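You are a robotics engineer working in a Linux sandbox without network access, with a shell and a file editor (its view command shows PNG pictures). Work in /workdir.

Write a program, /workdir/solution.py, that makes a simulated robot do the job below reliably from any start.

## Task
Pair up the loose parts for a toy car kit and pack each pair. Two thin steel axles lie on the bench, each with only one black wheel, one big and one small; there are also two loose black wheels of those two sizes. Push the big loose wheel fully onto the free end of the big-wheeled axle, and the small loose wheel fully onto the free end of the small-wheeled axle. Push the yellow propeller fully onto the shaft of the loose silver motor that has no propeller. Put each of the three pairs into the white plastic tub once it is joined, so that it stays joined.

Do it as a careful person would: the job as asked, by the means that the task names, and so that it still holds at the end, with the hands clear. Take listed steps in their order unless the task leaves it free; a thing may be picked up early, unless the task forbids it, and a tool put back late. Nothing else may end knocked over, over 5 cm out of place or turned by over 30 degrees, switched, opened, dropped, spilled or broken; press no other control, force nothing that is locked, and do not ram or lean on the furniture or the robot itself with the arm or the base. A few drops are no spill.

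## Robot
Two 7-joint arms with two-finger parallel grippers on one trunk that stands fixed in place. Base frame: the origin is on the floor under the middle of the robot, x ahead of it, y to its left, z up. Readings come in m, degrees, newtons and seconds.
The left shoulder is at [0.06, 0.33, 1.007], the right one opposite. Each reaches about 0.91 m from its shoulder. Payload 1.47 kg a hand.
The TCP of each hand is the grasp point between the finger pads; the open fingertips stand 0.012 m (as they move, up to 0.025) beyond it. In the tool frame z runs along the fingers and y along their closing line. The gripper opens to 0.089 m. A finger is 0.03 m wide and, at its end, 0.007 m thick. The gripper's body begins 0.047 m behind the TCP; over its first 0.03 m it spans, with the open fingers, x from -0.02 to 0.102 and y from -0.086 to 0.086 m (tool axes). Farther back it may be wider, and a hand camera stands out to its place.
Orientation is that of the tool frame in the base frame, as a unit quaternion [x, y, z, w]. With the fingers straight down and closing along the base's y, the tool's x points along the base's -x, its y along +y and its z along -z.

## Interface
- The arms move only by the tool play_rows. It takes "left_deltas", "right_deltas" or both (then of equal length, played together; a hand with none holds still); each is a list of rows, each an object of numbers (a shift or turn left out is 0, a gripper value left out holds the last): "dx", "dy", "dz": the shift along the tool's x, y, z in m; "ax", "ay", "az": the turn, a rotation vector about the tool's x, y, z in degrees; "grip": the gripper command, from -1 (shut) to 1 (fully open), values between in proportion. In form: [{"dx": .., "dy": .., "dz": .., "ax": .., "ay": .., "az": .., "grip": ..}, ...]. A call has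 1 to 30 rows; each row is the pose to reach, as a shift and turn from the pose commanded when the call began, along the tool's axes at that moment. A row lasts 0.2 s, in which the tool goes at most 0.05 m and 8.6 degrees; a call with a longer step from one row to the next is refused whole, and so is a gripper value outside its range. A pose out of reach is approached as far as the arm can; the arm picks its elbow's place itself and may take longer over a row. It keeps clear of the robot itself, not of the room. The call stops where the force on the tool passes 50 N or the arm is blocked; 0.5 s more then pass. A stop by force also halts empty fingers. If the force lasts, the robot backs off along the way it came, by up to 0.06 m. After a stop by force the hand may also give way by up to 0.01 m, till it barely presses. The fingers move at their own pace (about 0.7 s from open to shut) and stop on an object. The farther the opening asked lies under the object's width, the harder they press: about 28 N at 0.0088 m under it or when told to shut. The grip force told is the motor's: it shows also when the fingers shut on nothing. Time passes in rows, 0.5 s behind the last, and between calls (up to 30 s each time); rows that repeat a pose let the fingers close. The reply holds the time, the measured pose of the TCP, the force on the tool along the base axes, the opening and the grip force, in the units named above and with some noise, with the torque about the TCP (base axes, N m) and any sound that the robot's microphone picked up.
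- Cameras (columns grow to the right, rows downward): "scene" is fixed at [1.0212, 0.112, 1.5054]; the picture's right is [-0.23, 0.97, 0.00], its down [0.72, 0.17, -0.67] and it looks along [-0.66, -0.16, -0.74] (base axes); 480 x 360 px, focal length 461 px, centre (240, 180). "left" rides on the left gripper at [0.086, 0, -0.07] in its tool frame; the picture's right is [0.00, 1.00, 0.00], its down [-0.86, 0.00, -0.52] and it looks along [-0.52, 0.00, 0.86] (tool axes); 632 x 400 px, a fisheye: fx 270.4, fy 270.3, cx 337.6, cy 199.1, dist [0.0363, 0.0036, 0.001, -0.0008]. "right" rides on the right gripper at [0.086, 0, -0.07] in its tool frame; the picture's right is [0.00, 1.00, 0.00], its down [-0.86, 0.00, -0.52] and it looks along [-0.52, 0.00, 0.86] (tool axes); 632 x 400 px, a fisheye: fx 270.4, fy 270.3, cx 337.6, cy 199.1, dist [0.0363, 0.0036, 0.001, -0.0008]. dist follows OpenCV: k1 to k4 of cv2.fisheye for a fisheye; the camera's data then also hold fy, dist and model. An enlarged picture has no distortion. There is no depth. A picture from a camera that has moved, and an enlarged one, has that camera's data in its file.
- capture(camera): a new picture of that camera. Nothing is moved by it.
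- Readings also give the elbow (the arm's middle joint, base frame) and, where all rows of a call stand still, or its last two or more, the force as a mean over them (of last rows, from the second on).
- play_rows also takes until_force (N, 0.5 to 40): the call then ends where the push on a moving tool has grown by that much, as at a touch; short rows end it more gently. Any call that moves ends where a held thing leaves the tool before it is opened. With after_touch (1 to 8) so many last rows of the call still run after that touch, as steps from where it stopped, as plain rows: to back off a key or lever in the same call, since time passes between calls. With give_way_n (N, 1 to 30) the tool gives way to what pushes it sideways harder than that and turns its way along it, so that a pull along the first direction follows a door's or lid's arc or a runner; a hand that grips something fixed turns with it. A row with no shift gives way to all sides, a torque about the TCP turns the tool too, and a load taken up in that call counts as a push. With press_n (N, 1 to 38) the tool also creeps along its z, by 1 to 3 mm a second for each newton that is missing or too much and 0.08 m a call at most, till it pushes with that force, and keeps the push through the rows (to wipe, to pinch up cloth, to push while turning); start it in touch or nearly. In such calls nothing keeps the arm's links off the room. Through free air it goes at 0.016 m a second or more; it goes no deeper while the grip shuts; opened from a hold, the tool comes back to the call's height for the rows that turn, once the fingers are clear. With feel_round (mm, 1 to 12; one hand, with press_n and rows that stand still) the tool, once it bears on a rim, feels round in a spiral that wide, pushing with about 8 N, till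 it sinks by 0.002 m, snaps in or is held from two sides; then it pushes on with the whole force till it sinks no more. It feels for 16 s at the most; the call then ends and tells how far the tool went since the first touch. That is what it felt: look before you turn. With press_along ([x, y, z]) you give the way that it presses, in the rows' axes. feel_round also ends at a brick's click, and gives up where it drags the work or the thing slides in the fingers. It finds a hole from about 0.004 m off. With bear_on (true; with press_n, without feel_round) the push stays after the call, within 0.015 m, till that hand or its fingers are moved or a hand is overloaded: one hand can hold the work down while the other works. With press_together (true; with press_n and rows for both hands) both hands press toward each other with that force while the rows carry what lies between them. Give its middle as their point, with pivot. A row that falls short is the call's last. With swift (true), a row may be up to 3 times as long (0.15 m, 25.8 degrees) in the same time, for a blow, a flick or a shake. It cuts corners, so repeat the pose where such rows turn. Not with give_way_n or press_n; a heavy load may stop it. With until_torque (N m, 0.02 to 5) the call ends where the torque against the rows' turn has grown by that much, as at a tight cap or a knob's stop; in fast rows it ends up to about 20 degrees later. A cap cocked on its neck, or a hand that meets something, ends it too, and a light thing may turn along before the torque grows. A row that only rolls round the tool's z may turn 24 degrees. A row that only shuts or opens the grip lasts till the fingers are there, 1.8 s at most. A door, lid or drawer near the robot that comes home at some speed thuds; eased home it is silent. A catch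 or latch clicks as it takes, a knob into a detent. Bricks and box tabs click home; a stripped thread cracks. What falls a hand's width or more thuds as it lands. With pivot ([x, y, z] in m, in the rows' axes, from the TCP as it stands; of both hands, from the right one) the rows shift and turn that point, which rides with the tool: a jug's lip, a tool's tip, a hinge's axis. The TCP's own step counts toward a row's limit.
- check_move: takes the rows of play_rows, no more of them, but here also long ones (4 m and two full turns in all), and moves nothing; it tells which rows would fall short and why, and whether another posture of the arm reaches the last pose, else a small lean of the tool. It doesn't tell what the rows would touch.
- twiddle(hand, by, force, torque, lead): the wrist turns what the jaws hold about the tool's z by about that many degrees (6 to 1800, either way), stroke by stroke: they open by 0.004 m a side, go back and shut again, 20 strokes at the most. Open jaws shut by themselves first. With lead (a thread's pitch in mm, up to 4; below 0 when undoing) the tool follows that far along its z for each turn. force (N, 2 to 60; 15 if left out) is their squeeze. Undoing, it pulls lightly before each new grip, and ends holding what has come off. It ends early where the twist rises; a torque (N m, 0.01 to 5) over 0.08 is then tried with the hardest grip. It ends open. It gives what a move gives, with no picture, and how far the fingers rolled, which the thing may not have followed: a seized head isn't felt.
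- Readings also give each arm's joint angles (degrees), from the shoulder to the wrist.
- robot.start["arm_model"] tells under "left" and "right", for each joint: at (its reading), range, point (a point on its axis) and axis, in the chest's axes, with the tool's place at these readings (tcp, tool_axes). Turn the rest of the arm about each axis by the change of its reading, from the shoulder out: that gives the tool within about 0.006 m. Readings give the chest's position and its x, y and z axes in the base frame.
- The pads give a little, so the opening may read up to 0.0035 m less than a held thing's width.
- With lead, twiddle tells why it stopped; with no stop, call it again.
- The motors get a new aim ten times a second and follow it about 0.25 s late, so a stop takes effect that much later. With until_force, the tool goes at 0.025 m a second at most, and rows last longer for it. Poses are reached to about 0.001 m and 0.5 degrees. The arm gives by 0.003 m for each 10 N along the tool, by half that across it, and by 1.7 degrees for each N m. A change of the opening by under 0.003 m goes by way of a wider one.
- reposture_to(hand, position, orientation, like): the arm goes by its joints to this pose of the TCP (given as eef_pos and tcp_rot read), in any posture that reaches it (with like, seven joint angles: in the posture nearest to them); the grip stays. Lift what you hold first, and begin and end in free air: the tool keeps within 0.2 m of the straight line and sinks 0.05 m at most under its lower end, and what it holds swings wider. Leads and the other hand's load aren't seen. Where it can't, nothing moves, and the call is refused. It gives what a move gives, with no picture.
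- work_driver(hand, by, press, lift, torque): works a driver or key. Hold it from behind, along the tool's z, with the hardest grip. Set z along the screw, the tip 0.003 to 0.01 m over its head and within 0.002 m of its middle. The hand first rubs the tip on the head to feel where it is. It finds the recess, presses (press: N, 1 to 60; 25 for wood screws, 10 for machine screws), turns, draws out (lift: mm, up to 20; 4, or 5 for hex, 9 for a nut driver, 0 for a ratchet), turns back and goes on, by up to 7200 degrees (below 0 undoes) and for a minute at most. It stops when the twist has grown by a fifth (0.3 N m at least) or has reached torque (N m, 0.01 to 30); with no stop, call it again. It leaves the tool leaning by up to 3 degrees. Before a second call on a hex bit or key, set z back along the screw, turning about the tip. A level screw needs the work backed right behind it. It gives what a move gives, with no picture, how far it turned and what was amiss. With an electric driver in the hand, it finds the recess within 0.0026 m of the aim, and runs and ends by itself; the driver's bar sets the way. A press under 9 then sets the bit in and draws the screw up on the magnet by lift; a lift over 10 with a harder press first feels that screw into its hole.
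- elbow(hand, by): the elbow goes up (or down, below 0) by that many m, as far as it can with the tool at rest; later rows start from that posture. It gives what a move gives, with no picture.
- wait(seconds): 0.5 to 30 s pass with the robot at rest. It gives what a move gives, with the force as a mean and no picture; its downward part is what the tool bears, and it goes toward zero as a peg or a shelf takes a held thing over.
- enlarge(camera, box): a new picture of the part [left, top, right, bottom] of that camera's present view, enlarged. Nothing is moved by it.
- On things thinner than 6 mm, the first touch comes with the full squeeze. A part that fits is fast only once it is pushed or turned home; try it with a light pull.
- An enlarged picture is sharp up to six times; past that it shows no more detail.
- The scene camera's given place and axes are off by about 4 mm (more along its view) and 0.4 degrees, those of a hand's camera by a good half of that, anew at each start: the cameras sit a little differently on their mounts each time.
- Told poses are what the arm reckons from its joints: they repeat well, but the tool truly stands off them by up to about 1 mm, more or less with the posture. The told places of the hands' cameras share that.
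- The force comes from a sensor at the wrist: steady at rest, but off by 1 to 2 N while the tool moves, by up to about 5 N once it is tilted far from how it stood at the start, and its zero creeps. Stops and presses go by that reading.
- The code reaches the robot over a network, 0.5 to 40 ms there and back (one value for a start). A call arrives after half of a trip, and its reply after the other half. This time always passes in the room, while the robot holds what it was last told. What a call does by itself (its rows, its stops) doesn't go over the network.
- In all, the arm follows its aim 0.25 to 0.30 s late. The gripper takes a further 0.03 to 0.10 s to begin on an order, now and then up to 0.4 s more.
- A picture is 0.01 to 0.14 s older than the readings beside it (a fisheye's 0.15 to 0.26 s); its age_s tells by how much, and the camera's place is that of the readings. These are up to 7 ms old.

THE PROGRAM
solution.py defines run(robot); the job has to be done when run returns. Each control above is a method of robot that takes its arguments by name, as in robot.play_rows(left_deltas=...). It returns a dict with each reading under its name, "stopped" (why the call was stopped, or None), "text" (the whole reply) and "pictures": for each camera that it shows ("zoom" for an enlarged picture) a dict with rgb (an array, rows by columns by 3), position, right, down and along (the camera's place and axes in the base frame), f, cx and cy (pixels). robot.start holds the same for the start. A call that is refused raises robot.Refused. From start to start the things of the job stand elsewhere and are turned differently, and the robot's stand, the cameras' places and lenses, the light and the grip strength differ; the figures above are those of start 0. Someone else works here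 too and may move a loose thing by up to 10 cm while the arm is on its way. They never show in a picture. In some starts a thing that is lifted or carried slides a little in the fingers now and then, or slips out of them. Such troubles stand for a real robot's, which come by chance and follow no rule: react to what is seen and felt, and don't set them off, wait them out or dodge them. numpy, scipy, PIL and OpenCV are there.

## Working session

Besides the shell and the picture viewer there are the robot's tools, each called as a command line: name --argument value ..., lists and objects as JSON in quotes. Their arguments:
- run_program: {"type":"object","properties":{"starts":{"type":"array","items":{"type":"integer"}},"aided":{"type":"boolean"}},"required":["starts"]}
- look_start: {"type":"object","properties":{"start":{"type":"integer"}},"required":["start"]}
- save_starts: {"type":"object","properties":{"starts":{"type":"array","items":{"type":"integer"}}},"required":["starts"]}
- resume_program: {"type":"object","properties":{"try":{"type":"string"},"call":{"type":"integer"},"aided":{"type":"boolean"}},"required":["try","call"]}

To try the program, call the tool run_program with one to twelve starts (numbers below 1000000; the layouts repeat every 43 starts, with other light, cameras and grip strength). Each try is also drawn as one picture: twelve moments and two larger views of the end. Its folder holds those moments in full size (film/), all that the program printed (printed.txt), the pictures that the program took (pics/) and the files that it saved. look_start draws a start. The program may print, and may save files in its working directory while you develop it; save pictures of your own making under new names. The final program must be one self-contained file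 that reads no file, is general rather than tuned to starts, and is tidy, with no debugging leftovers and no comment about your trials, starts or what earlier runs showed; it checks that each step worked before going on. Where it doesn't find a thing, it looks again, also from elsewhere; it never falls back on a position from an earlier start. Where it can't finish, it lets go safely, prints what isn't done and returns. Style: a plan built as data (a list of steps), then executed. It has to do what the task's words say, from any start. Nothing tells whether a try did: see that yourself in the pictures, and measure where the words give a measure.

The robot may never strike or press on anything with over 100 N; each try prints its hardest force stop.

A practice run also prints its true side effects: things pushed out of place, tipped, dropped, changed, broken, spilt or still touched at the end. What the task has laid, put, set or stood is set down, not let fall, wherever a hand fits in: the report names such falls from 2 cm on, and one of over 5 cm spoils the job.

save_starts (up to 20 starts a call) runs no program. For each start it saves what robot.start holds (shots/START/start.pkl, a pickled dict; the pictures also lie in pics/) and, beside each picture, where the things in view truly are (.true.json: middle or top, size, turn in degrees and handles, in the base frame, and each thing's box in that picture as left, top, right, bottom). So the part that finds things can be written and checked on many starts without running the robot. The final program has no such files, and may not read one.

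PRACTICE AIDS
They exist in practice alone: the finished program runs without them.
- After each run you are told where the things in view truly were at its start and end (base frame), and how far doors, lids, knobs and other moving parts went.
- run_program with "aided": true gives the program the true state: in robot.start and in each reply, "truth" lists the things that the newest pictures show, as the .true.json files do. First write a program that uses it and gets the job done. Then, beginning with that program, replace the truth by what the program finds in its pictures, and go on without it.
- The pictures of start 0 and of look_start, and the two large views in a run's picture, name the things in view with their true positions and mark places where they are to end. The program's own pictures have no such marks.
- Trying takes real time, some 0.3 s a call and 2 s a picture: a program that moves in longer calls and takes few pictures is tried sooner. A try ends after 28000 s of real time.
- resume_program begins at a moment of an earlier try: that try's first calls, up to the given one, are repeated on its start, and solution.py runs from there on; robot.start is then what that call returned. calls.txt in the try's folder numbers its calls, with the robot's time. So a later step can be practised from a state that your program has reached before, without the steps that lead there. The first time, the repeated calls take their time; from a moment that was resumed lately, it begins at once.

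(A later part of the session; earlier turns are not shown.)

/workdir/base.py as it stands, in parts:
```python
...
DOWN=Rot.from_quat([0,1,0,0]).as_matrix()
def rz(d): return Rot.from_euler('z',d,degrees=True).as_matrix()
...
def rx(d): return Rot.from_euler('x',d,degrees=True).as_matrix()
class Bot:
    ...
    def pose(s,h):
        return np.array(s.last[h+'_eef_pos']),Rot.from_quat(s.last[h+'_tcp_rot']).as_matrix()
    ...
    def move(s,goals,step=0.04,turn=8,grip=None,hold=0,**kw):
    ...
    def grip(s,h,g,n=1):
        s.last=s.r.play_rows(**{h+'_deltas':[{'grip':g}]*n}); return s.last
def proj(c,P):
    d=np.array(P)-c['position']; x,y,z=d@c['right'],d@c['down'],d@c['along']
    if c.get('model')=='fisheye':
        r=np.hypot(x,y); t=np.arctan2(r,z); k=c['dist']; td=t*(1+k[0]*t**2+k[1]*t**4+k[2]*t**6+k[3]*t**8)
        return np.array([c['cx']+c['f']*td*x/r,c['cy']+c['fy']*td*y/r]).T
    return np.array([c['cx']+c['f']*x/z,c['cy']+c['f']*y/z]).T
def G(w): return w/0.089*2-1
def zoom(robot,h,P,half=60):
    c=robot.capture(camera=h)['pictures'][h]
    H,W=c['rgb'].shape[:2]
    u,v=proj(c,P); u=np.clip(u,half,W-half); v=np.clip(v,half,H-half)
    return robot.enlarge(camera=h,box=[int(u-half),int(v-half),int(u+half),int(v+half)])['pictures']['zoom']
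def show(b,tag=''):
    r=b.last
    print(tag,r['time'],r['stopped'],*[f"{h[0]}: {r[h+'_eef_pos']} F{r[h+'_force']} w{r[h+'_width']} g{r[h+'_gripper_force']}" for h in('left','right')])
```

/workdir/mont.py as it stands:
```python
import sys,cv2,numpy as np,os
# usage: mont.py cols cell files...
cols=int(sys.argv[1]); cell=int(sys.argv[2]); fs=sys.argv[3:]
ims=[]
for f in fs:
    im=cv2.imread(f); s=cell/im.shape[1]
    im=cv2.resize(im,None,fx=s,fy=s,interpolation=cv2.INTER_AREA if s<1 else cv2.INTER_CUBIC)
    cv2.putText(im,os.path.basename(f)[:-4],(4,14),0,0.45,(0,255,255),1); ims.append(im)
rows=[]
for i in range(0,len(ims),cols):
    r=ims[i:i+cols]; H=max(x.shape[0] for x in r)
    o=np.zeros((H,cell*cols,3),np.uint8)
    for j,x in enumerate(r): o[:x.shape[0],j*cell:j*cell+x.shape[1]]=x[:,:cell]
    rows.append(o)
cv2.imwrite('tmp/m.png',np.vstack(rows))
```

```bash
cd /workdir; cat runs/007*/log.txt
```

```text
0 [-0.1  0.1 -1.7] [ 0.2  1.1 -0.9] [] 
-4 [0.3 0.4 2.6] [ 0.3  0.4 -1.6] [] 
-8 [0.2 0.5 3.5] [-0.5  0.3 -4.3] ['heard: snap'] snap
-4 [0.2 0.1 3.7] [ 0.3  0.5 -0.5] [] 
-2 [0.1 0.2 3.5] [0.5 1.  3.4] [] 
0 [0.  0.1 3.6] [0.6 1.  5.1] [] 
2 [-0.2  0.4  3.3] [1.9 1.  6.1] [] 
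4 [0.1 0.2 3.5] [2.  1.  7.9] [] 
6 [0.  0.2 3.3] [2.9 1.5 9.2] [] 
8 [-0.2  0.4 -8.5] [0.1 0.3 0.6] ['heard: pop'] pop
10 [  0.2   0.7 -10.4] [0.3 0.2 0.5] [] 
12 [ -0.4   0.6 -12.6] [ 0.1 -0.   0.4] [] 
14 [ -0.2   0.3 -14.2] [0.2 0.3 0.3] [] 
16 [  0.1   0.8 -16.3] [0.1 0.3 0.7] [] 
18 [ -0.8  -0.2 -18.6] [0.  0.3 0.6] [] 
20 [ -0.2   0.2 -20.5] [0.  0.4 0.5] [] 
24 [ -0.8   0.3 -24.9] [0.4 0.3 0.3] [] 
6 [ 0.4  0.1 -6.3] [0.1 0.5 0.2] [] 
((1, 0, 0), -2) [ 0.8  0.1 -1.1] [ 0.   0.2 -2.9] [] 
((1, 0, 0), -6) [ 0.9  0.1 -1.1] [-0.8  0.3 -5.7] [] 
((1, 0, 0), -12) [ 1.2  0.5 -0.7] [-2.6 -0.7 -9.9] [] 
   out [  0.7   0.1 -24.6] [0.  0.7 0.5] [] 
((-1, 0, 0), -2) [-0.9 -0.1 -1.5] [-0.2  0.2 -2.8] [] 
((-1, 0, 0), -6) [-0.7 -0.3 -0.9] [-1.2  0.5 -5.3] [] 
((-1, 0, 0), -12) [-0.2 -0.3 -0.6] [-1.9 -0.  -9.5] [] 
   out [ -0.9  -0.2 -24.1] [0.1 0.7 0.5] [] 
((0, 1, 0), -2) [ 0.1  1.4 -1.1] [ 0.   0.9 -2.7] [] 
((0, 1, 0), -6) [-0.1  0.9 -1. ] [-0.9  0.6 -5.4] [] 
((0, 1, 0), -12) [ 0.3  1.2 -0.9] [-1.8 -0.1 -9.3] [] 
   out [  0.4   1.3 -24.4] [0.  0.3 0.3] [] 
((0, -1, 0), -2) [ 0.2 -1.1 -1.5] [-0.2  0.5 -3. ] [] 
((0, -1, 0), -6) [ 0.3 -1.2 -1.1] [-0.9  0.8 -5.4] [] 
((0, -1, 0), -12) [ 0.6 -1.1 -0.9] [-1.8 -0.4 -9.8] [] 
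   out [ -0.5  -1.4 -24.6] [0.4 0.7 0.4] [] 
((2, 0, 0), -2) [ 2.4 -0.1 -0.8] [-0.1  0.4 -2.7] [] 
((2, 0, 0), -6) [ 2.1  0.2 -1. ] [-0.9 -0.1 -5.3] [] 
((2, 0, 0), -12) [ 2.5  0.1 -0.4] [-1.7 -0.7 -9.4] [] 
   out [  2.   -0.2 -24.2] [-0.3  0.2  0.4] [] 
((-2, 0, 0), -2) [-2.   0.2 -1.1] [ 0.   0.7 -2.4] [] 
((-2, 0, 0), -6) [-1.9  0.1 -0.6] [-0.9  0.1 -5.2] [] 
((-2, 0, 0), -12) [-1.5  0.1 -0.5] [-2.4 -0.3 -9.9] [] 
   out [ -2.2  -0.  -24.5] [0.  0.7 0.6] [] 
((0, 2, 0), -2) [ 0.3  1.7 -1.3] [-0.4  0.5 -2.7] [] 
((0, 2, 0), -6) [-0.1  1.7 -0.8] [-1.2  0.2 -5.2] [] 
((0, 2, 0), -12) [ 0.4  2.1 -0.3] [-1.8 -0.5 -9.4] [] 
   out [ -0.3   1.6 -24.7] [0.  0.6 0.3] [] 
((0, -2, 0), -2) [ 0.3 -1.8 -0.7] [-0.5  0.5 -2.7] [] 
((0, -2, 0), -6) [ 0.3 -2.1 -0.5] [-0.7  0.6 -5.6] [] 
((0, -2, 0), -12) [ 0.5 -2.1 -0.5] [ -1.7  -0.4 -10.2] [] 
   out [ -0.4  -1.9 -24.4] [-0.1  0.7  0. ] [] 
((3, 0, 0), -2) [ 3.   0.  -0.6] [ 0.   0.6 -2.5] [] 
((3, 0, 0), -6) [ 3.5  0.  -0.6] [-1.   0.5 -5.5] [] 
((3, 0, 0), -12) [ 3.5  0.2 -0.6] [ -2.4   0.  -10.3] [] 
   out [  3.1  -0.2 -24.5] [-0.1  0.5  0.6] [] 
((0, 3, 0), -2) [ 0.4  2.8 -0.6] [ 0.   0.  -2.8] [] 
((0, 3, 0), -6) [ 0.6  2.8 -0.6] [-0.5 -0.1 -5.7] [] 
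((0, 3, 0), -12) [ 0.5  3.2 -0.7] [ -1.9  -0.8 -10.3] [] 
   out [  0.2   2.5 -24.4] [0.  0.2 0.5] [] 
((0, 0, 5), -2) [ 0.  -0.   1.6] [0.3 0.2 0.3] [] 
((0, 0, 5), -6) [ 0.4 -0.1  3.9] [ 0.6 -0.  -1.9] ['heard: snap'] snap
((0, 0, 5), -12) [-0.1 -0.   3.8] [-1.  -0.6 -6.9] [] 
   out [  0.3   0.1 -24.2] [0.4 0.4 0.8] ['heard: pop'] pop
((0, 0, 10), -2) [ 0.1 -0.1  0.6] [ 0.   0.2 -0.7] [] 
((0, 0, 10), -6) [ 0.  -0.1  3.1] [ 0.3 -0.1 -3. ] [] 
((0, 0, 10), -12) [-0.2 -0.   4.9] [-1.  -0.2 -6.3] [] 
   out [  0.3  -0.2 -24.3] [0.  0.5 0.6] [] 
```

```bash
cd /workdir; cat base.py > solution.py; cat >> solution.py <<'E'
np.set_printoptions(precision=1,suppress=True)
def run(robot):
    b=Bot(robot); A=np.array
    RB=rx(-35)@rz(270)@DOWN; RA=rx(55)@rz(180)@DOWN
    J=A([.55,0.05,.92]); s=-RB[:,0]
    pB=J-RB@[-.042,0,.0175]; pA=J-RA@[0,0,.0255]
    b.cmd={'left':(pB,RB),'right':(pA+s*.006,RA)}
    log=open('log.txt','w')
    def rep(t):
        (a,Ra),(c,Rb)=b.pose('right'),b.pose('left')
        print(t,b.last['time'],RA.T@(a+Ra@[0,0,.0255]-c-Rb@[-.042,0,.0175])*1000,RA.T@b.last['right_force'],b.last['text'].split('chest axes')[1].split('\n')[1:],bool(b.last['stopped']),file=log,flush=True)
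    for off in [(1,0,2),(-1,1.5,3),(0,-2.5,4),(0.5,0,2),(-.5,0,2),(0,.5,2),(0,-.5,2)]:
        R=RA; p=J-R@[0,0,.0255]+RA@[off[0]/1000,off[1]/1000,0]
        b.move({'right':(p+s*.006,R)},hold=2); rep('   pre')
        b.move({'right':(p-s*0.01,R)},step=0.001,until_force=3); rep(off)
        b.last=robot.play_rows(right_deltas=[{}]*5,press_n=8,feel_round=off[2]); rep('   feel')
        b.last=robot.wait(seconds=1); rep('   wait')
        b.cmd['right']=b.pose('right')
        b.move({'right':(p+s*.03,R)},hold=2,step=0.002); rep('   out')
        b.cmd['right']=b.pose('right')
E
```

```text
(no output)
```

resume_program --try "005_start0" --call 42

```text
start 0: the program ran to its end; ended at 238 s after 35 calls; force stops 0; side effects: wheel set is still touched; wheel set/wheel is still touched; picture: runs/008_start0/film.png
truly, at the start (base frame, m): big wheel set middle [0.598, 0.1, 0.798], turned -90.0 degrees; tub for flat batteries middle [0.543, -0.204, 0.815], turned 92.0 degrees; small wheel set middle [0.648, -0.1, 0.794], turned -90.0 degrees; can motor middle [0.637, 0.22, 0.794], turned -90.0 degrees; big pull-off wheel middle [0.54, -0.02, 0.785], turned -90.0 degrees; small pull-off wheel middle [0.54, 0.2, 0.785], turned -90.0 degrees
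truly, at the end (base frame, m): big wheel set middle [0.55, 0.087, 0.897], turned -179.0 degrees; tub for flat batteries middle [0.543, -0.204, 0.815], turned 92.0 degrees; small wheel set middle [0.648, -0.1, 0.794], turned -90.0 degrees; can motor middle [0.637, 0.22, 0.794], turned -90.0 degrees; big pull-off wheel middle [0.548, 0.027, 0.939], turned -88.0 degrees; small pull-off wheel middle [0.54, 0.2, 0.785], turned -90.0 degrees; yellow propeller middle [0.682, 0.005, 0.785], turned -90.0 degrees; red switch rocker middle [0.79, 0.085, 0.793], turned to -12.0 degrees (shut -12.0, open 12.0); red rocker switch middle [0.791, 0.085, 0.787], turned -75.0 degrees; battery test key middle [0.86, 0.06, 0.811], slid to -0.0 (shut 0.0, open 0.003); battery tester middle [0.88, 0.02, 0.795], turned -90.0 degrees; fan car middle [0.824, 0.367, 0.82], turned -139.0 degrees; front car wheels middle [0.804, 0.387, 0.794], turned to -0.1 degrees (shut 0.0, open 360.0); pink car propeller middle [0.86, 0.341, 0.831], turned to -0.0 degrees (shut 0.0, open 360.0); rear car wheels middle [0.834, 0.361, 0.798], turned to -0.1 degrees (shut 0.0, open 360.0); battery clip middle [0.803, 0.399, 0.806], turned -139.0 degrees
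truly, parts that move: red switch rocker turns from -12 (shut) to 12 (open) degrees: -12 at the start, -12 to -12 on the way, -12 at the end; battery test key slides from 0 (shut) to 3 (open) mm: -0 at the start, -0 to -0 on the way, -0 at the end; pink car propeller turns from 0 (shut) to 360 (open) degrees: -0 at the start, -0 to -0 on the way, -0 at the end; front car wheels turns from 0 (shut) to 360 (open) degrees: -0.1 at the start, -0.1 to -0.1 on the way, -0.1 at the end; rear car wheels turns from 0 (shut) to 360 (open) degrees: -0.1 at the start, -0.1 to -0.1 on the way, -0.1 at the end; kitchen scale tare button slides from 0 (shut) to 2 (open) mm: -0 at the start, -0 to -0 on the way, -0 at the end
STOP stopped in row 10 (right hand): the force on the tool changed by as much as was asked; the commanded pose now lies on the row's line, as far along as the tool got
STOP stopped in row 11 (right hand): the force on the tool changed by as much as was asked; the commanded pose now lies on the row's line, as far along as the tool got
STOP stopped in row 16 (right hand): the force on the tool changed by as much as was asked; the commanded pose now lies on the row's line, as far along as the tool got
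STOP stopped in row 14 (right hand): the force on the tool changed by as much as was asked; the commanded pose now lies on the row's line, as far along as the tool got
STOP stopped in row 16 (right hand): the force on the tool changed by as much as was asked; the commanded pose now lies on the row's line, as far along as the tool got
STOP stopped in row 16 (right hand): the force on the tool changed by as much as was asked; the commanded pose now lies on the row's line, as far along as the tool got
```

```bash
cd /workdir; cat runs/008*/log.txt | sed 's/the force on the tool changed by as much as was asked; the commanded pose now lies on the row.s line, as far along as the tool got//'
```

```text
   pre 38.2 [ 0.9  0.2 -6.3] [0.2 0.3 0.8] [] False
(1, 0, 2) 40.8 [ 1.3 -0.2 -1.6] [ 0.6  0.5 -0.3] ["stopped in row 10 (right hand): "] True
   feel 58.1 [ 2.1  0.6 -0.9] [ 0.2  1.8 -7.8] [] False
   wait 59.7 [ 2.1  0.6 -0.8] [ 0.3  1.8 -7.5] [] False
   out 64.5 [ -1.7  -1.7 -25.9] [0.1 0.4 0.5] [] False
   pre 65.6 [-1.3  1.6 -8.1] [0.3 0.4 0.6] [] False
(-1, 1.5, 3) 68.5 [-0.4  1.8 -1.1] [ 0.   0.7 -0.8] ["stopped in row 11 (right hand): "] True
   feel 85.8 [ 0.3  0.9 -0.2] [-1.   0.3 -8. ] [] False
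   wait 87.4 [ 0.4  0.9 -0.2] [-0.8  0.4 -7.7] [] False
   out 92.1 [ -2.8   2.2 -28.1] [0.  0.4 0.3] [] False
   pre 93.3 [ 0.  -1.6 -8.7] [ 0.2  0.5 -0. ] [] False
(0, -2.5, 4) 97.2 [ 0.3 -1.3  3.9] [0.7 1.  0.2] ['heard: snap', "stopped in row 16 (right hand): "] True
   feel 114.5 [-0.  -1.3  4.3] [-0.7  2.7 -8.4] [] False
   wait 116.1 [-0.  -1.2  4.3] [-0.7  2.6 -8.3] [] False
   out 121.6 [ -2.   -3.8 -28.6] [0.1 0.3 0.3] ['heard: pop'] False
   pre 122.8 [  0.    1.2 -10.4] [0.  0.4 0.4] [] False
(0.5, 0, 2) 126.2 [ 0.3  0.5 -0.8] [ 0.2  0.1 -0.4] ["stopped in row 14 (right hand): "] True
   feel 143.6 [ 0.8  0.7 -0.4] [-1.3  0.2 -8.3] [] False
   wait 145.1 [ 0.9  0.7 -0.4] [-1.1  0.3 -8.3] [] False
   out 150.3 [ -1.3   0.3 -30.5] [0.1 0.6 0.5] [] False
   pre 151.4 [ -1.2   1.4 -11.2] [0.1 0.4 0.6] [] False
(-0.5, 0, 2) 155.2 [-0.4  1.1 -0.2] [ 0.3  0.4 -0.4] ["stopped in row 16 (right hand): "] True
   feel 172.6 [-0.2  1.2 -0.2] [-0.8  2.1 -7.5] [] False
   wait 174.1 [-0.1  1.  -0.2] [-0.7  1.9 -7.4] [] False
   out 179.5 [ -2.4  -0.5 -31.9] [-0.2  0.9  0.4] [] False
   pre 180.7 [ -1.    2.3 -12.7] [0.1 0.3 0.3] [] False
(0, 0.5, 2) 184.7 [-1.1  2.2 -0.4] [-0.1  0.1 -0.4] ["stopped in row 16 (right hand): "] True
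   feel 202.1 [-0.6  1.9  0.3] [ 0.9  1.2 -7.8] [] False
   wait 203.6 [-0.6  1.9  0.3] [ 0.9  1.1 -7.7] [] False
   out 209.0 [ -3.    0.7 -32.6] [0.  0.2 0.6] [] False
   pre 210.1 [ -1.    0.9 -14.1] [0.1 0.5 0.3] [] False
(0, -0.5, 2) 213.9 [-0.6  0.7  0. ] [-0.6  0.  -1.8] [] False
   feel 231.1 [0.5 0.5 0.3] [-1.9  0.8 -7.5] [] False
   wait 232.6 [0.5 0.6 0.4] [-1.8  0.9 -7.3] [] False
   out 238.0 [ -1.7  -0.3 -33.6] [0.  0.4 0.4] [] False
```

```bash
cd /workdir; cat >> base.py <<'E'
def hit(c,uv,z):
    uv=np.array(uv,float); d=((uv[...,0]-c['cx'])/c['f'])[...,None]*c['right']+((uv[...,1]-c['cy'])/c['f'])[...,None]*c['down']+c['along']
    return c['position']+d*((z-c['position'][2])/d[...,2])[...,None]
E
python3 -c "
from base import *
import pickle
o=pickle.load(open('runs/004_start0/out.pkl','rb'))
c=o['Pz']
h=hit(c,[935-632,1055-632],.788);print(h)
for p in([1147,1010],[885,1213],[785,888]):
    q=hit(c,np.array(p)-632,.785)-h; print(np.hypot(*q[:2]),np.degrees(np.arctan2(q[1],q[0])))
c=o['Mz']
for p in([306,781],[306,865],[272,868],[342,868],[209,885],[405,885],[222,1120],[395,1120],[299,800],[313,800]): print(hit(c,np.array(p)-[0,632],.794))
c=o['BSz']
for p in([292,540],[148,125],[425,125],[150,165],[423,165]): print(hit(c,p,.798))
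"
```

```text
[ 0.68299572 -0.00237985  0.788     ]
0.036088219630238685 101.17899465620616
0.03765852097676469 -14.840973433133351
0.036670034358664144 -140.5241939486384
[0.60890873 0.21820381 0.794     ]
[0.62126279 0.21818121 0.794     ]
[0.62172891 0.21312243 0.794     ]
[0.62172062 0.22353516 0.794     ]
[0.62438427 0.20360917 0.794     ]
[0.6243599  0.23303696 0.794     ]
[0.66680093 0.20361489 0.794     ]
[0.66676105 0.23343756 0.794     ]
[0.61160849 0.21719473 0.794     ]
[0.61160714 0.21920299 0.794     ]
[0.6383308  0.09565489 0.798     ]
[0.56634251 0.07640212 0.798     ]
[0.5663394  0.11502243 0.798     ]
[0.57192066 0.07620323 0.798     ]
[0.57191829 0.11506174 0.798     ]
```

```bash
cd /workdir; cat base.py > solution.py; cat >> solution.py <<'E'
import pickle
np.set_printoptions(precision=1,suppress=True)
def run(robot):
    b=Bot(robot); A=np.array
    c=A([.68,0,0])+rz(100)@[.0075,0,0]; U=lambda z:A([0,0,z]); m=A([.642,.22,0])
    b.move({'left':(m+U(.95),rz(90)@DOWN),'right':(A([.6,-.1,.95]),rz(-90)@DOWN)})
    RP=rz(-170)@DOWN; RM=rz(180)@DOWN
    b.move({'left':(m+U(.88),RM)},grip=G(.05),hold=2)
    zoom(robot,'left',m+U(.794),80)
    b.move({'left':(m+U(.811),RM)},step=0.015); b.grip('left',-1,2); show(b)
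    zoom(robot,'left',m+U(.794),90)
    b.move({'left':(m+U(.9),RM)},step=0.02)
    b.move({'left':(A([.55,.25,.90]),rz(270)@DOWN)})
    b.move({'right':(c+U(.87),RP)},grip=G(.075),hold=2)
    zoom(robot,'right',c+U(.785),80)
    b.move({'right':(c+U(.803),RP)},step=0.015); show(b)
    zoom(robot,'right',c+U(.785),110)
    b.grip('right',-1,2); show(b)
    zoom(robot,'right',c+U(.785),110)
    b.move({'right':(c+U(.9),RP)},step=0.015); show(b)
    zoom(robot,'right',c+U(.88),110)
    RB=rx(-35)@rz(270)@DOWN; RA=rx(55)@rz(180)@DOWN
    J=A([.55,0.05,.92]); s=-RB[:,0]
    pB=J-RB@[-.0335,0,.017]; pA=J-RA@[0,.0075,.023]
    b.move({'right':(pA+s*0.05,RA)}); show(b)
    b.move({'left':(pB,RB)}); show(b)
    for gap in(0.04,0.02,0.006):
        b.move({'right':(pA+s*gap,RA)},hold=2); show(b)
        zoom(robot,'left',J+s*gap/2,70); zoom(robot,'right',J+s*gap/2,100)
    zoom(robot,'scene',J,50)
E
```

```text
(no output)
```

run_program --starts '[0]' --aided true

```text
start 0: the program ran to its end; ended at 32 s after 41 calls; force stops 0; side effects: propeller tipped; motor is still touched; propeller is still touched; picture: runs/009_start0/film.png
truly, at the start (base frame, m): big wheel set middle [0.598, 0.1, 0.798], turned -90.0 degrees; tub for flat batteries middle [0.543, -0.204, 0.815], turned 92.0 degrees; small wheel set middle [0.648, -0.1, 0.794], turned -90.0 degrees; can motor middle [0.637, 0.22, 0.794], turned -90.0 degrees; big pull-off wheel middle [0.54, -0.02, 0.785], turned -90.0 degrees; small pull-off wheel middle [0.54, 0.2, 0.785], turned -90.0 degrees
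truly, at the end (base frame, m): big wheel set middle [0.598, 0.1, 0.798], turned -90.0 degrees; tub for flat batteries middle [0.543, -0.204, 0.815], turned 92.0 degrees; small wheel set middle [0.648, -0.1, 0.794], turned -90.0 degrees; can motor middle [0.549, 0.074, 0.904], turned 5.0 degrees; yellow propeller middle [0.542, 0.045, 0.922], turned -139.0 degrees; big pull-off wheel middle [0.54, -0.02, 0.785], turned -90.0 degrees; small pull-off wheel middle [0.54, 0.2, 0.785], turned -90.0 degrees; red switch rocker middle [0.79, 0.085, 0.793], turned to -12.0 degrees (shut -12.0, open 12.0); red rocker switch middle [0.791, 0.085, 0.787], turned -75.0 degrees; battery test key middle [0.86, 0.06, 0.811], slid to -0.0 (shut 0.0, open 0.003); battery tester middle [0.88, 0.02, 0.795], turned -90.0 degrees; fan car middle [0.824, 0.367, 0.82], turned -139.0 degrees; pink car propeller middle [0.86, 0.341, 0.831], turned to -0.0 degrees (shut 0.0, open 360.0); rear car wheels middle [0.834, 0.361, 0.798], turned to -0.1 degrees (shut 0.0, open 360.0); front car wheels middle [0.804, 0.387, 0.794], turned to -0.1 degrees (shut 0.0, open 360.0); battery clip middle [0.803, 0.399, 0.806], turned -139.0 degrees
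truly, parts that move: pink car propeller turns from 0 (shut) to 360 (open) degrees: -0 at the start, -0 to -0 on the way, -0 at the end; front car wheels turns from 0 (shut) to 360 (open) degrees: -0.1 at the start, -0.1 to -0.1 on the way, -0.1 at the end; rear car wheels turns from 0 (shut) to 360 (open) degrees: -0.1 at the start, -0.1 to -0.1 on the way, -0.1 at the end; kitchen scale tare button slides from 0 (shut) to 2 (open) mm: -0 at the start, -0 to -0 on the way, -0 at the end; red switch rocker turns from -12 (shut) to 12 (open) degrees: -12 at the start, -12 to -12 on the way, -12 at the end; battery test key slides from 0 (shut) to 3 (open) mm: -0 at the start, -0 to -0 on the way, -0 at the end; tester needle turns from 0 (shut) to 80 (open) degrees: 0 at the start, 0 to 0 on the way, 0 at the end
 10.9 None l: [0.6413, 0.2203, 0.8105] F[0.0, -0.2, 0.1] w0.0271 g28.3 r: [0.6003, -0.0999, 0.9497] F[0.1, 0.0, -0.3] w0.0888 g0.0
 20.4 None l: [0.5496, 0.2499, 0.8998] F[0.1, 0.0, -0.4] w0.0271 g27.4 r: [0.6793, 0.0076, 0.804] F[0.1, -0.1, 0.2] w0.0747 g0.1
 22.1 None l: [0.5495, 0.25, 0.8998] F[-0.1, 0.0, -0.5] w0.0271 g28.5 r: [0.6807, 0.0095, 0.8093] F[0.9, 1.2, 6.5] w0.0444 g25.3
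 24.2 None l: [0.5497, 0.2499, 0.8997] F[0.1, -0.1, -0.5] w0.0271 g28.2 r: [0.6787, 0.0074, 0.8995] F[0.2, 0.2, -0.4] w0.0391 g27.3
 26.2 None l: [0.5496, 0.2499, 0.8997] F[0.0, -0.1, -0.4] w0.0271 g27.4 r: [0.5494, -0.0048, 0.9684] F[0.2, 0.2, -0.6] w0.0391 g27.3
 27.8 None l: [0.5497, 0.0877, 0.9155] F[-0.2, 0.6, -1.1] w0.0271 g28.3 r: [0.5497, -0.0049, 0.9683] F[0.1, 0.1, -0.5] w0.0391 g27.0
 29.0 None l: [0.5495, 0.0874, 0.9151] F[0.0, 0.3, -1.0] w0.0271 g27.9 r: [0.5499, 0.0026, 0.9625] F[0.0, 0.1, -0.4] w0.0391 g27.4
 30.4 None l: [0.5496, 0.0872, 0.915] F[-0.2, 0.3, -1.3] w0.0271 g28.3 r: [0.5499, 0.0197, 0.9505] F[0.2, 0.0, -0.6] w0.0391 g27.1
 31.7 None l: [0.5496, 0.0872, 0.915] F[-0.1, 0.5, -1.1] w0.0271 g28.0 r: [0.5501, 0.031, 0.9427] F[0.0, 0.2, -0.6] w0.0391 g27.7
```

```bash
cd /workdir; python3 mont.py 4 450 $(ls runs/009_start0/pics/*zoom.png | tail -n +2)
```

```text
(no output)
```

View /workdir/tmp/m.png

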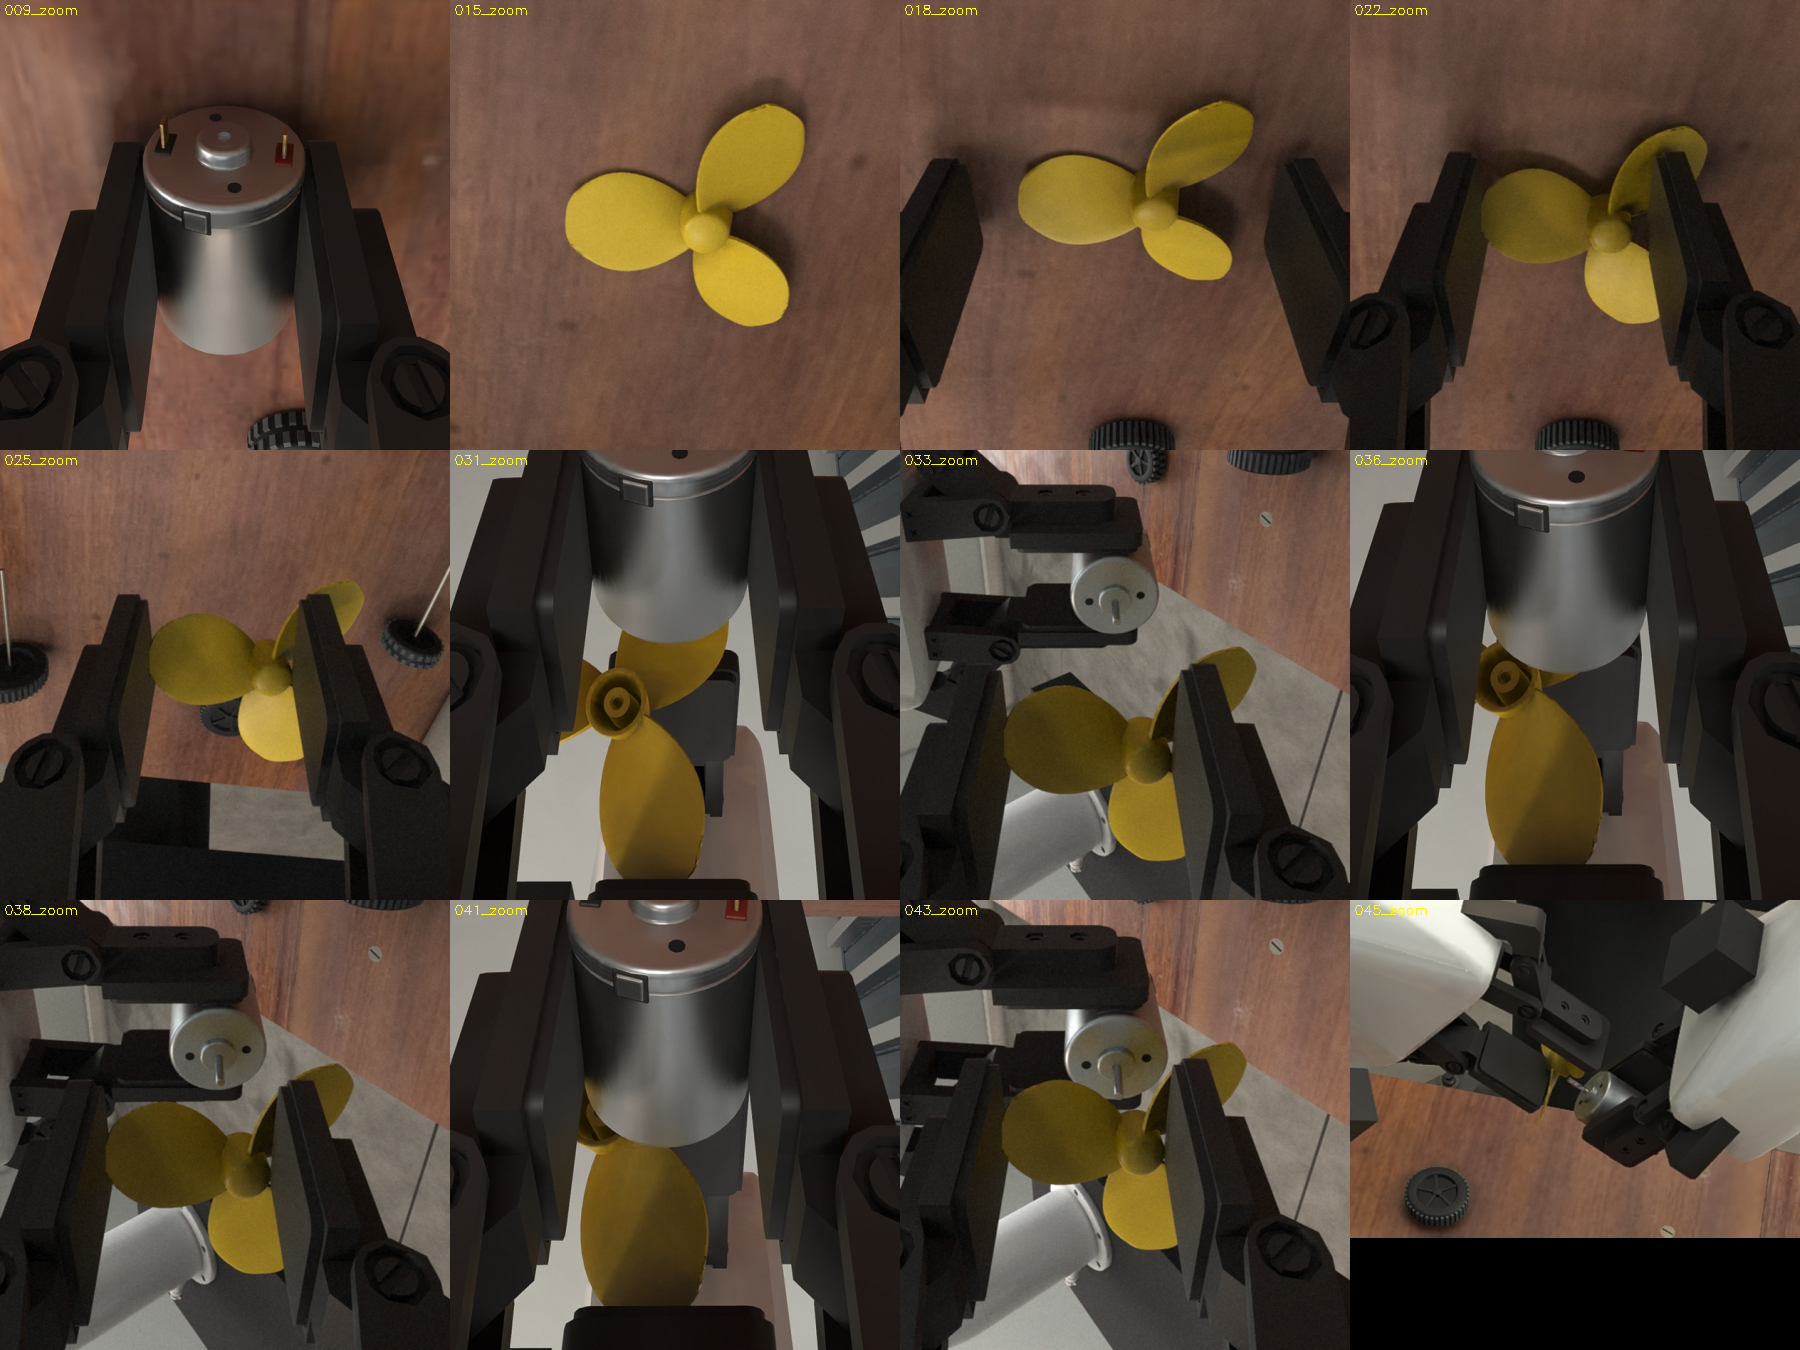

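```bash
cd /workdir; cat base.py > solution.py; cat >> solution.py <<'E'
import pickle
np.set_printoptions(precision=1,suppress=True)
def run(robot):
    b=Bot(robot); A=np.array; U=lambda z:A([0,0,z]); log=open('log.txt','w'); data=[]
    T={t['name']:t for t in robot.start['truth']}
    off=A(T['big wheel set']['centre'])-[.598,.1,.798]
    T.setdefault('yellow propeller',{'centre':A([.682,.005,.785])+off,'yaw':-90})
    T.setdefault('big pull-off wheel',{'centre':A([.54,-.02,.785])+off,'yaw':-90})
    def shot(tag,h,P,half):
        r=robot.capture(camera=h); c=r['pictures'][h]; T.update({t['name']:t for t in r['truth']})
        z=None
        if half:
            u,v=proj(c,P); u=np.clip(u,half,632-half); v=np.clip(v,half,400-half)
            z=robot.enlarge(camera=h,box=[int(u-half),int(v-half),int(u+half),int(v+half)])['pictures']['zoom']
        data.append(dict(tag=tag,hand=h,wide=c,zoom=z,read={k:v for k,v in b.last.items() if k!='pictures'},truth=dict(T)))
        pickle.dump(data,open('data.pkl','wb'))
    def rep(tag,held):
        o=[]
        for h,n in held.items():
            p,R=b.pose(h); o+=[n[:9],R.T@(T[n]['centre']-p)*1000,T[n]['yaw'],T[n].get('tilt'),b.last[h+'_width'],b.last[h+'_gripper_force']]
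        print(tag,b.last['time'],*o,b.last['stopped'] or '',b.last.get('heard',''),file=log,flush=True)
    def spec(n):
        c=A(T[n]['centre'])*[1,1,0]; d=T[n]['yaw']+90
        if n=='big wheel set': return c+rz(d)@[-.0295,0,.811],d,.056
        if n=='can motor': return c+rz(d)@[.005,0,.809],d+180,.05
        if n=='big pull-off wheel': return c+U(.8055),-180,.056
        return c+rz(d)@(A([-.002,-.005,.802])+rz(220)@[-.0165,0,0]),d-140,.08
    b.move({'left':(A([.6,.2,1.0]),DOWN),'right':(A([.6,-.2,1.0]),DOWN)},hold=2)
    for h in('left','right'): shot('survey',h,None,0)
    for held in({'left':'big wheel set','right':'big pull-off wheel'},{'left':'can motor','right':'yellow propeller'}):
        for h,n in held.items():
            sg=1 if h=='left' else -1
            p,yaw,w=spec(n)
            if h=='right': b.move({h:(A([.55,.2*sg,.95]),rz(-100)@DOWN)})
            b.move({h:(p+U(.07),rz(yaw)@DOWN)},grip=G(w),hold=2)
            shot('hover '+n,h,T[n]['centre'],90); q=p; p,yaw2,w=spec(n)
            print('moved',n,(p-q)*1000,yaw2-yaw,file=log); yaw=yaw2
            b.move({h:(p+U(.04),rz(yaw)@DOWN)})
            b.move({h:(p,rz(yaw)@DOWN)},step=0.012); b.grip(h,-1,2); shot('grasp '+n,h,None,0); rep('grasp',{h:n})
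            b.move({h:(p+U(.1),rz(yaw)@DOWN)},step=0.02,hold=1); shot('lift '+n,h,p+U(.08),110); rep('lift',{h:n})
            if h=='left':
                b.move({h:(A([.55,.25,.92]),rz((yaw+270)/2)@DOWN)}); b.move({h:(A([.55,.25,.92]),rz(270)@DOWN)})
        RB=rx(-35)@rz(270)@DOWN; RA=rx(55)@rz(180)@DOWN
        J=A([.55,0.03,.93]); s=-RB[:,0]; mot=held['left']=='can motor'
        pB=J-RB@([-.0335,0,.015] if mot else [-.064,0,.013]); pA=J-RA@([-.0165,0,.022] if mot else [0,0,.0255])
        b.move({'right':(pA+s*0.05,RA)}); b.move({'left':(pB,RB)})
        for gap in(0.04,0.02):
            b.move({'right':(pA+s*gap,RA)},hold=2)
            shot(f'join{gap} '+n,'left',J+s*gap/2,70); shot(f'join{gap} '+n,'right',J+s*gap/2,100); rep('join',held)
        b.move({'right':(pA+s*.1,RA),'left':(pB-s*.03,RB)})
        if not mot:
            b.move({'left':(A([.5,.33,.9])+off,rz(180)@DOWN),'right':(A([.53,-.02,.9])+off,rz(180)@DOWN)})
            shot('back','left',None,0); rep('back',held)
            b.move({'left':(A([.55,.33,.812])+off,rz(180)@DOWN),'right':(A([.53,-.02,.807])+off,rz(180)@DOWN)},step=.015)
            b.grip('left',G(.05));b.grip('right',G(.05))
            b.move({h:(b.cmd[h][0]+U(.13),b.cmd[h][1]) for h in held})
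            b.move({'right':(A([.55,-.2,.95]),rz(-100)@DOWN)})
E
```

```text
(no output)
```

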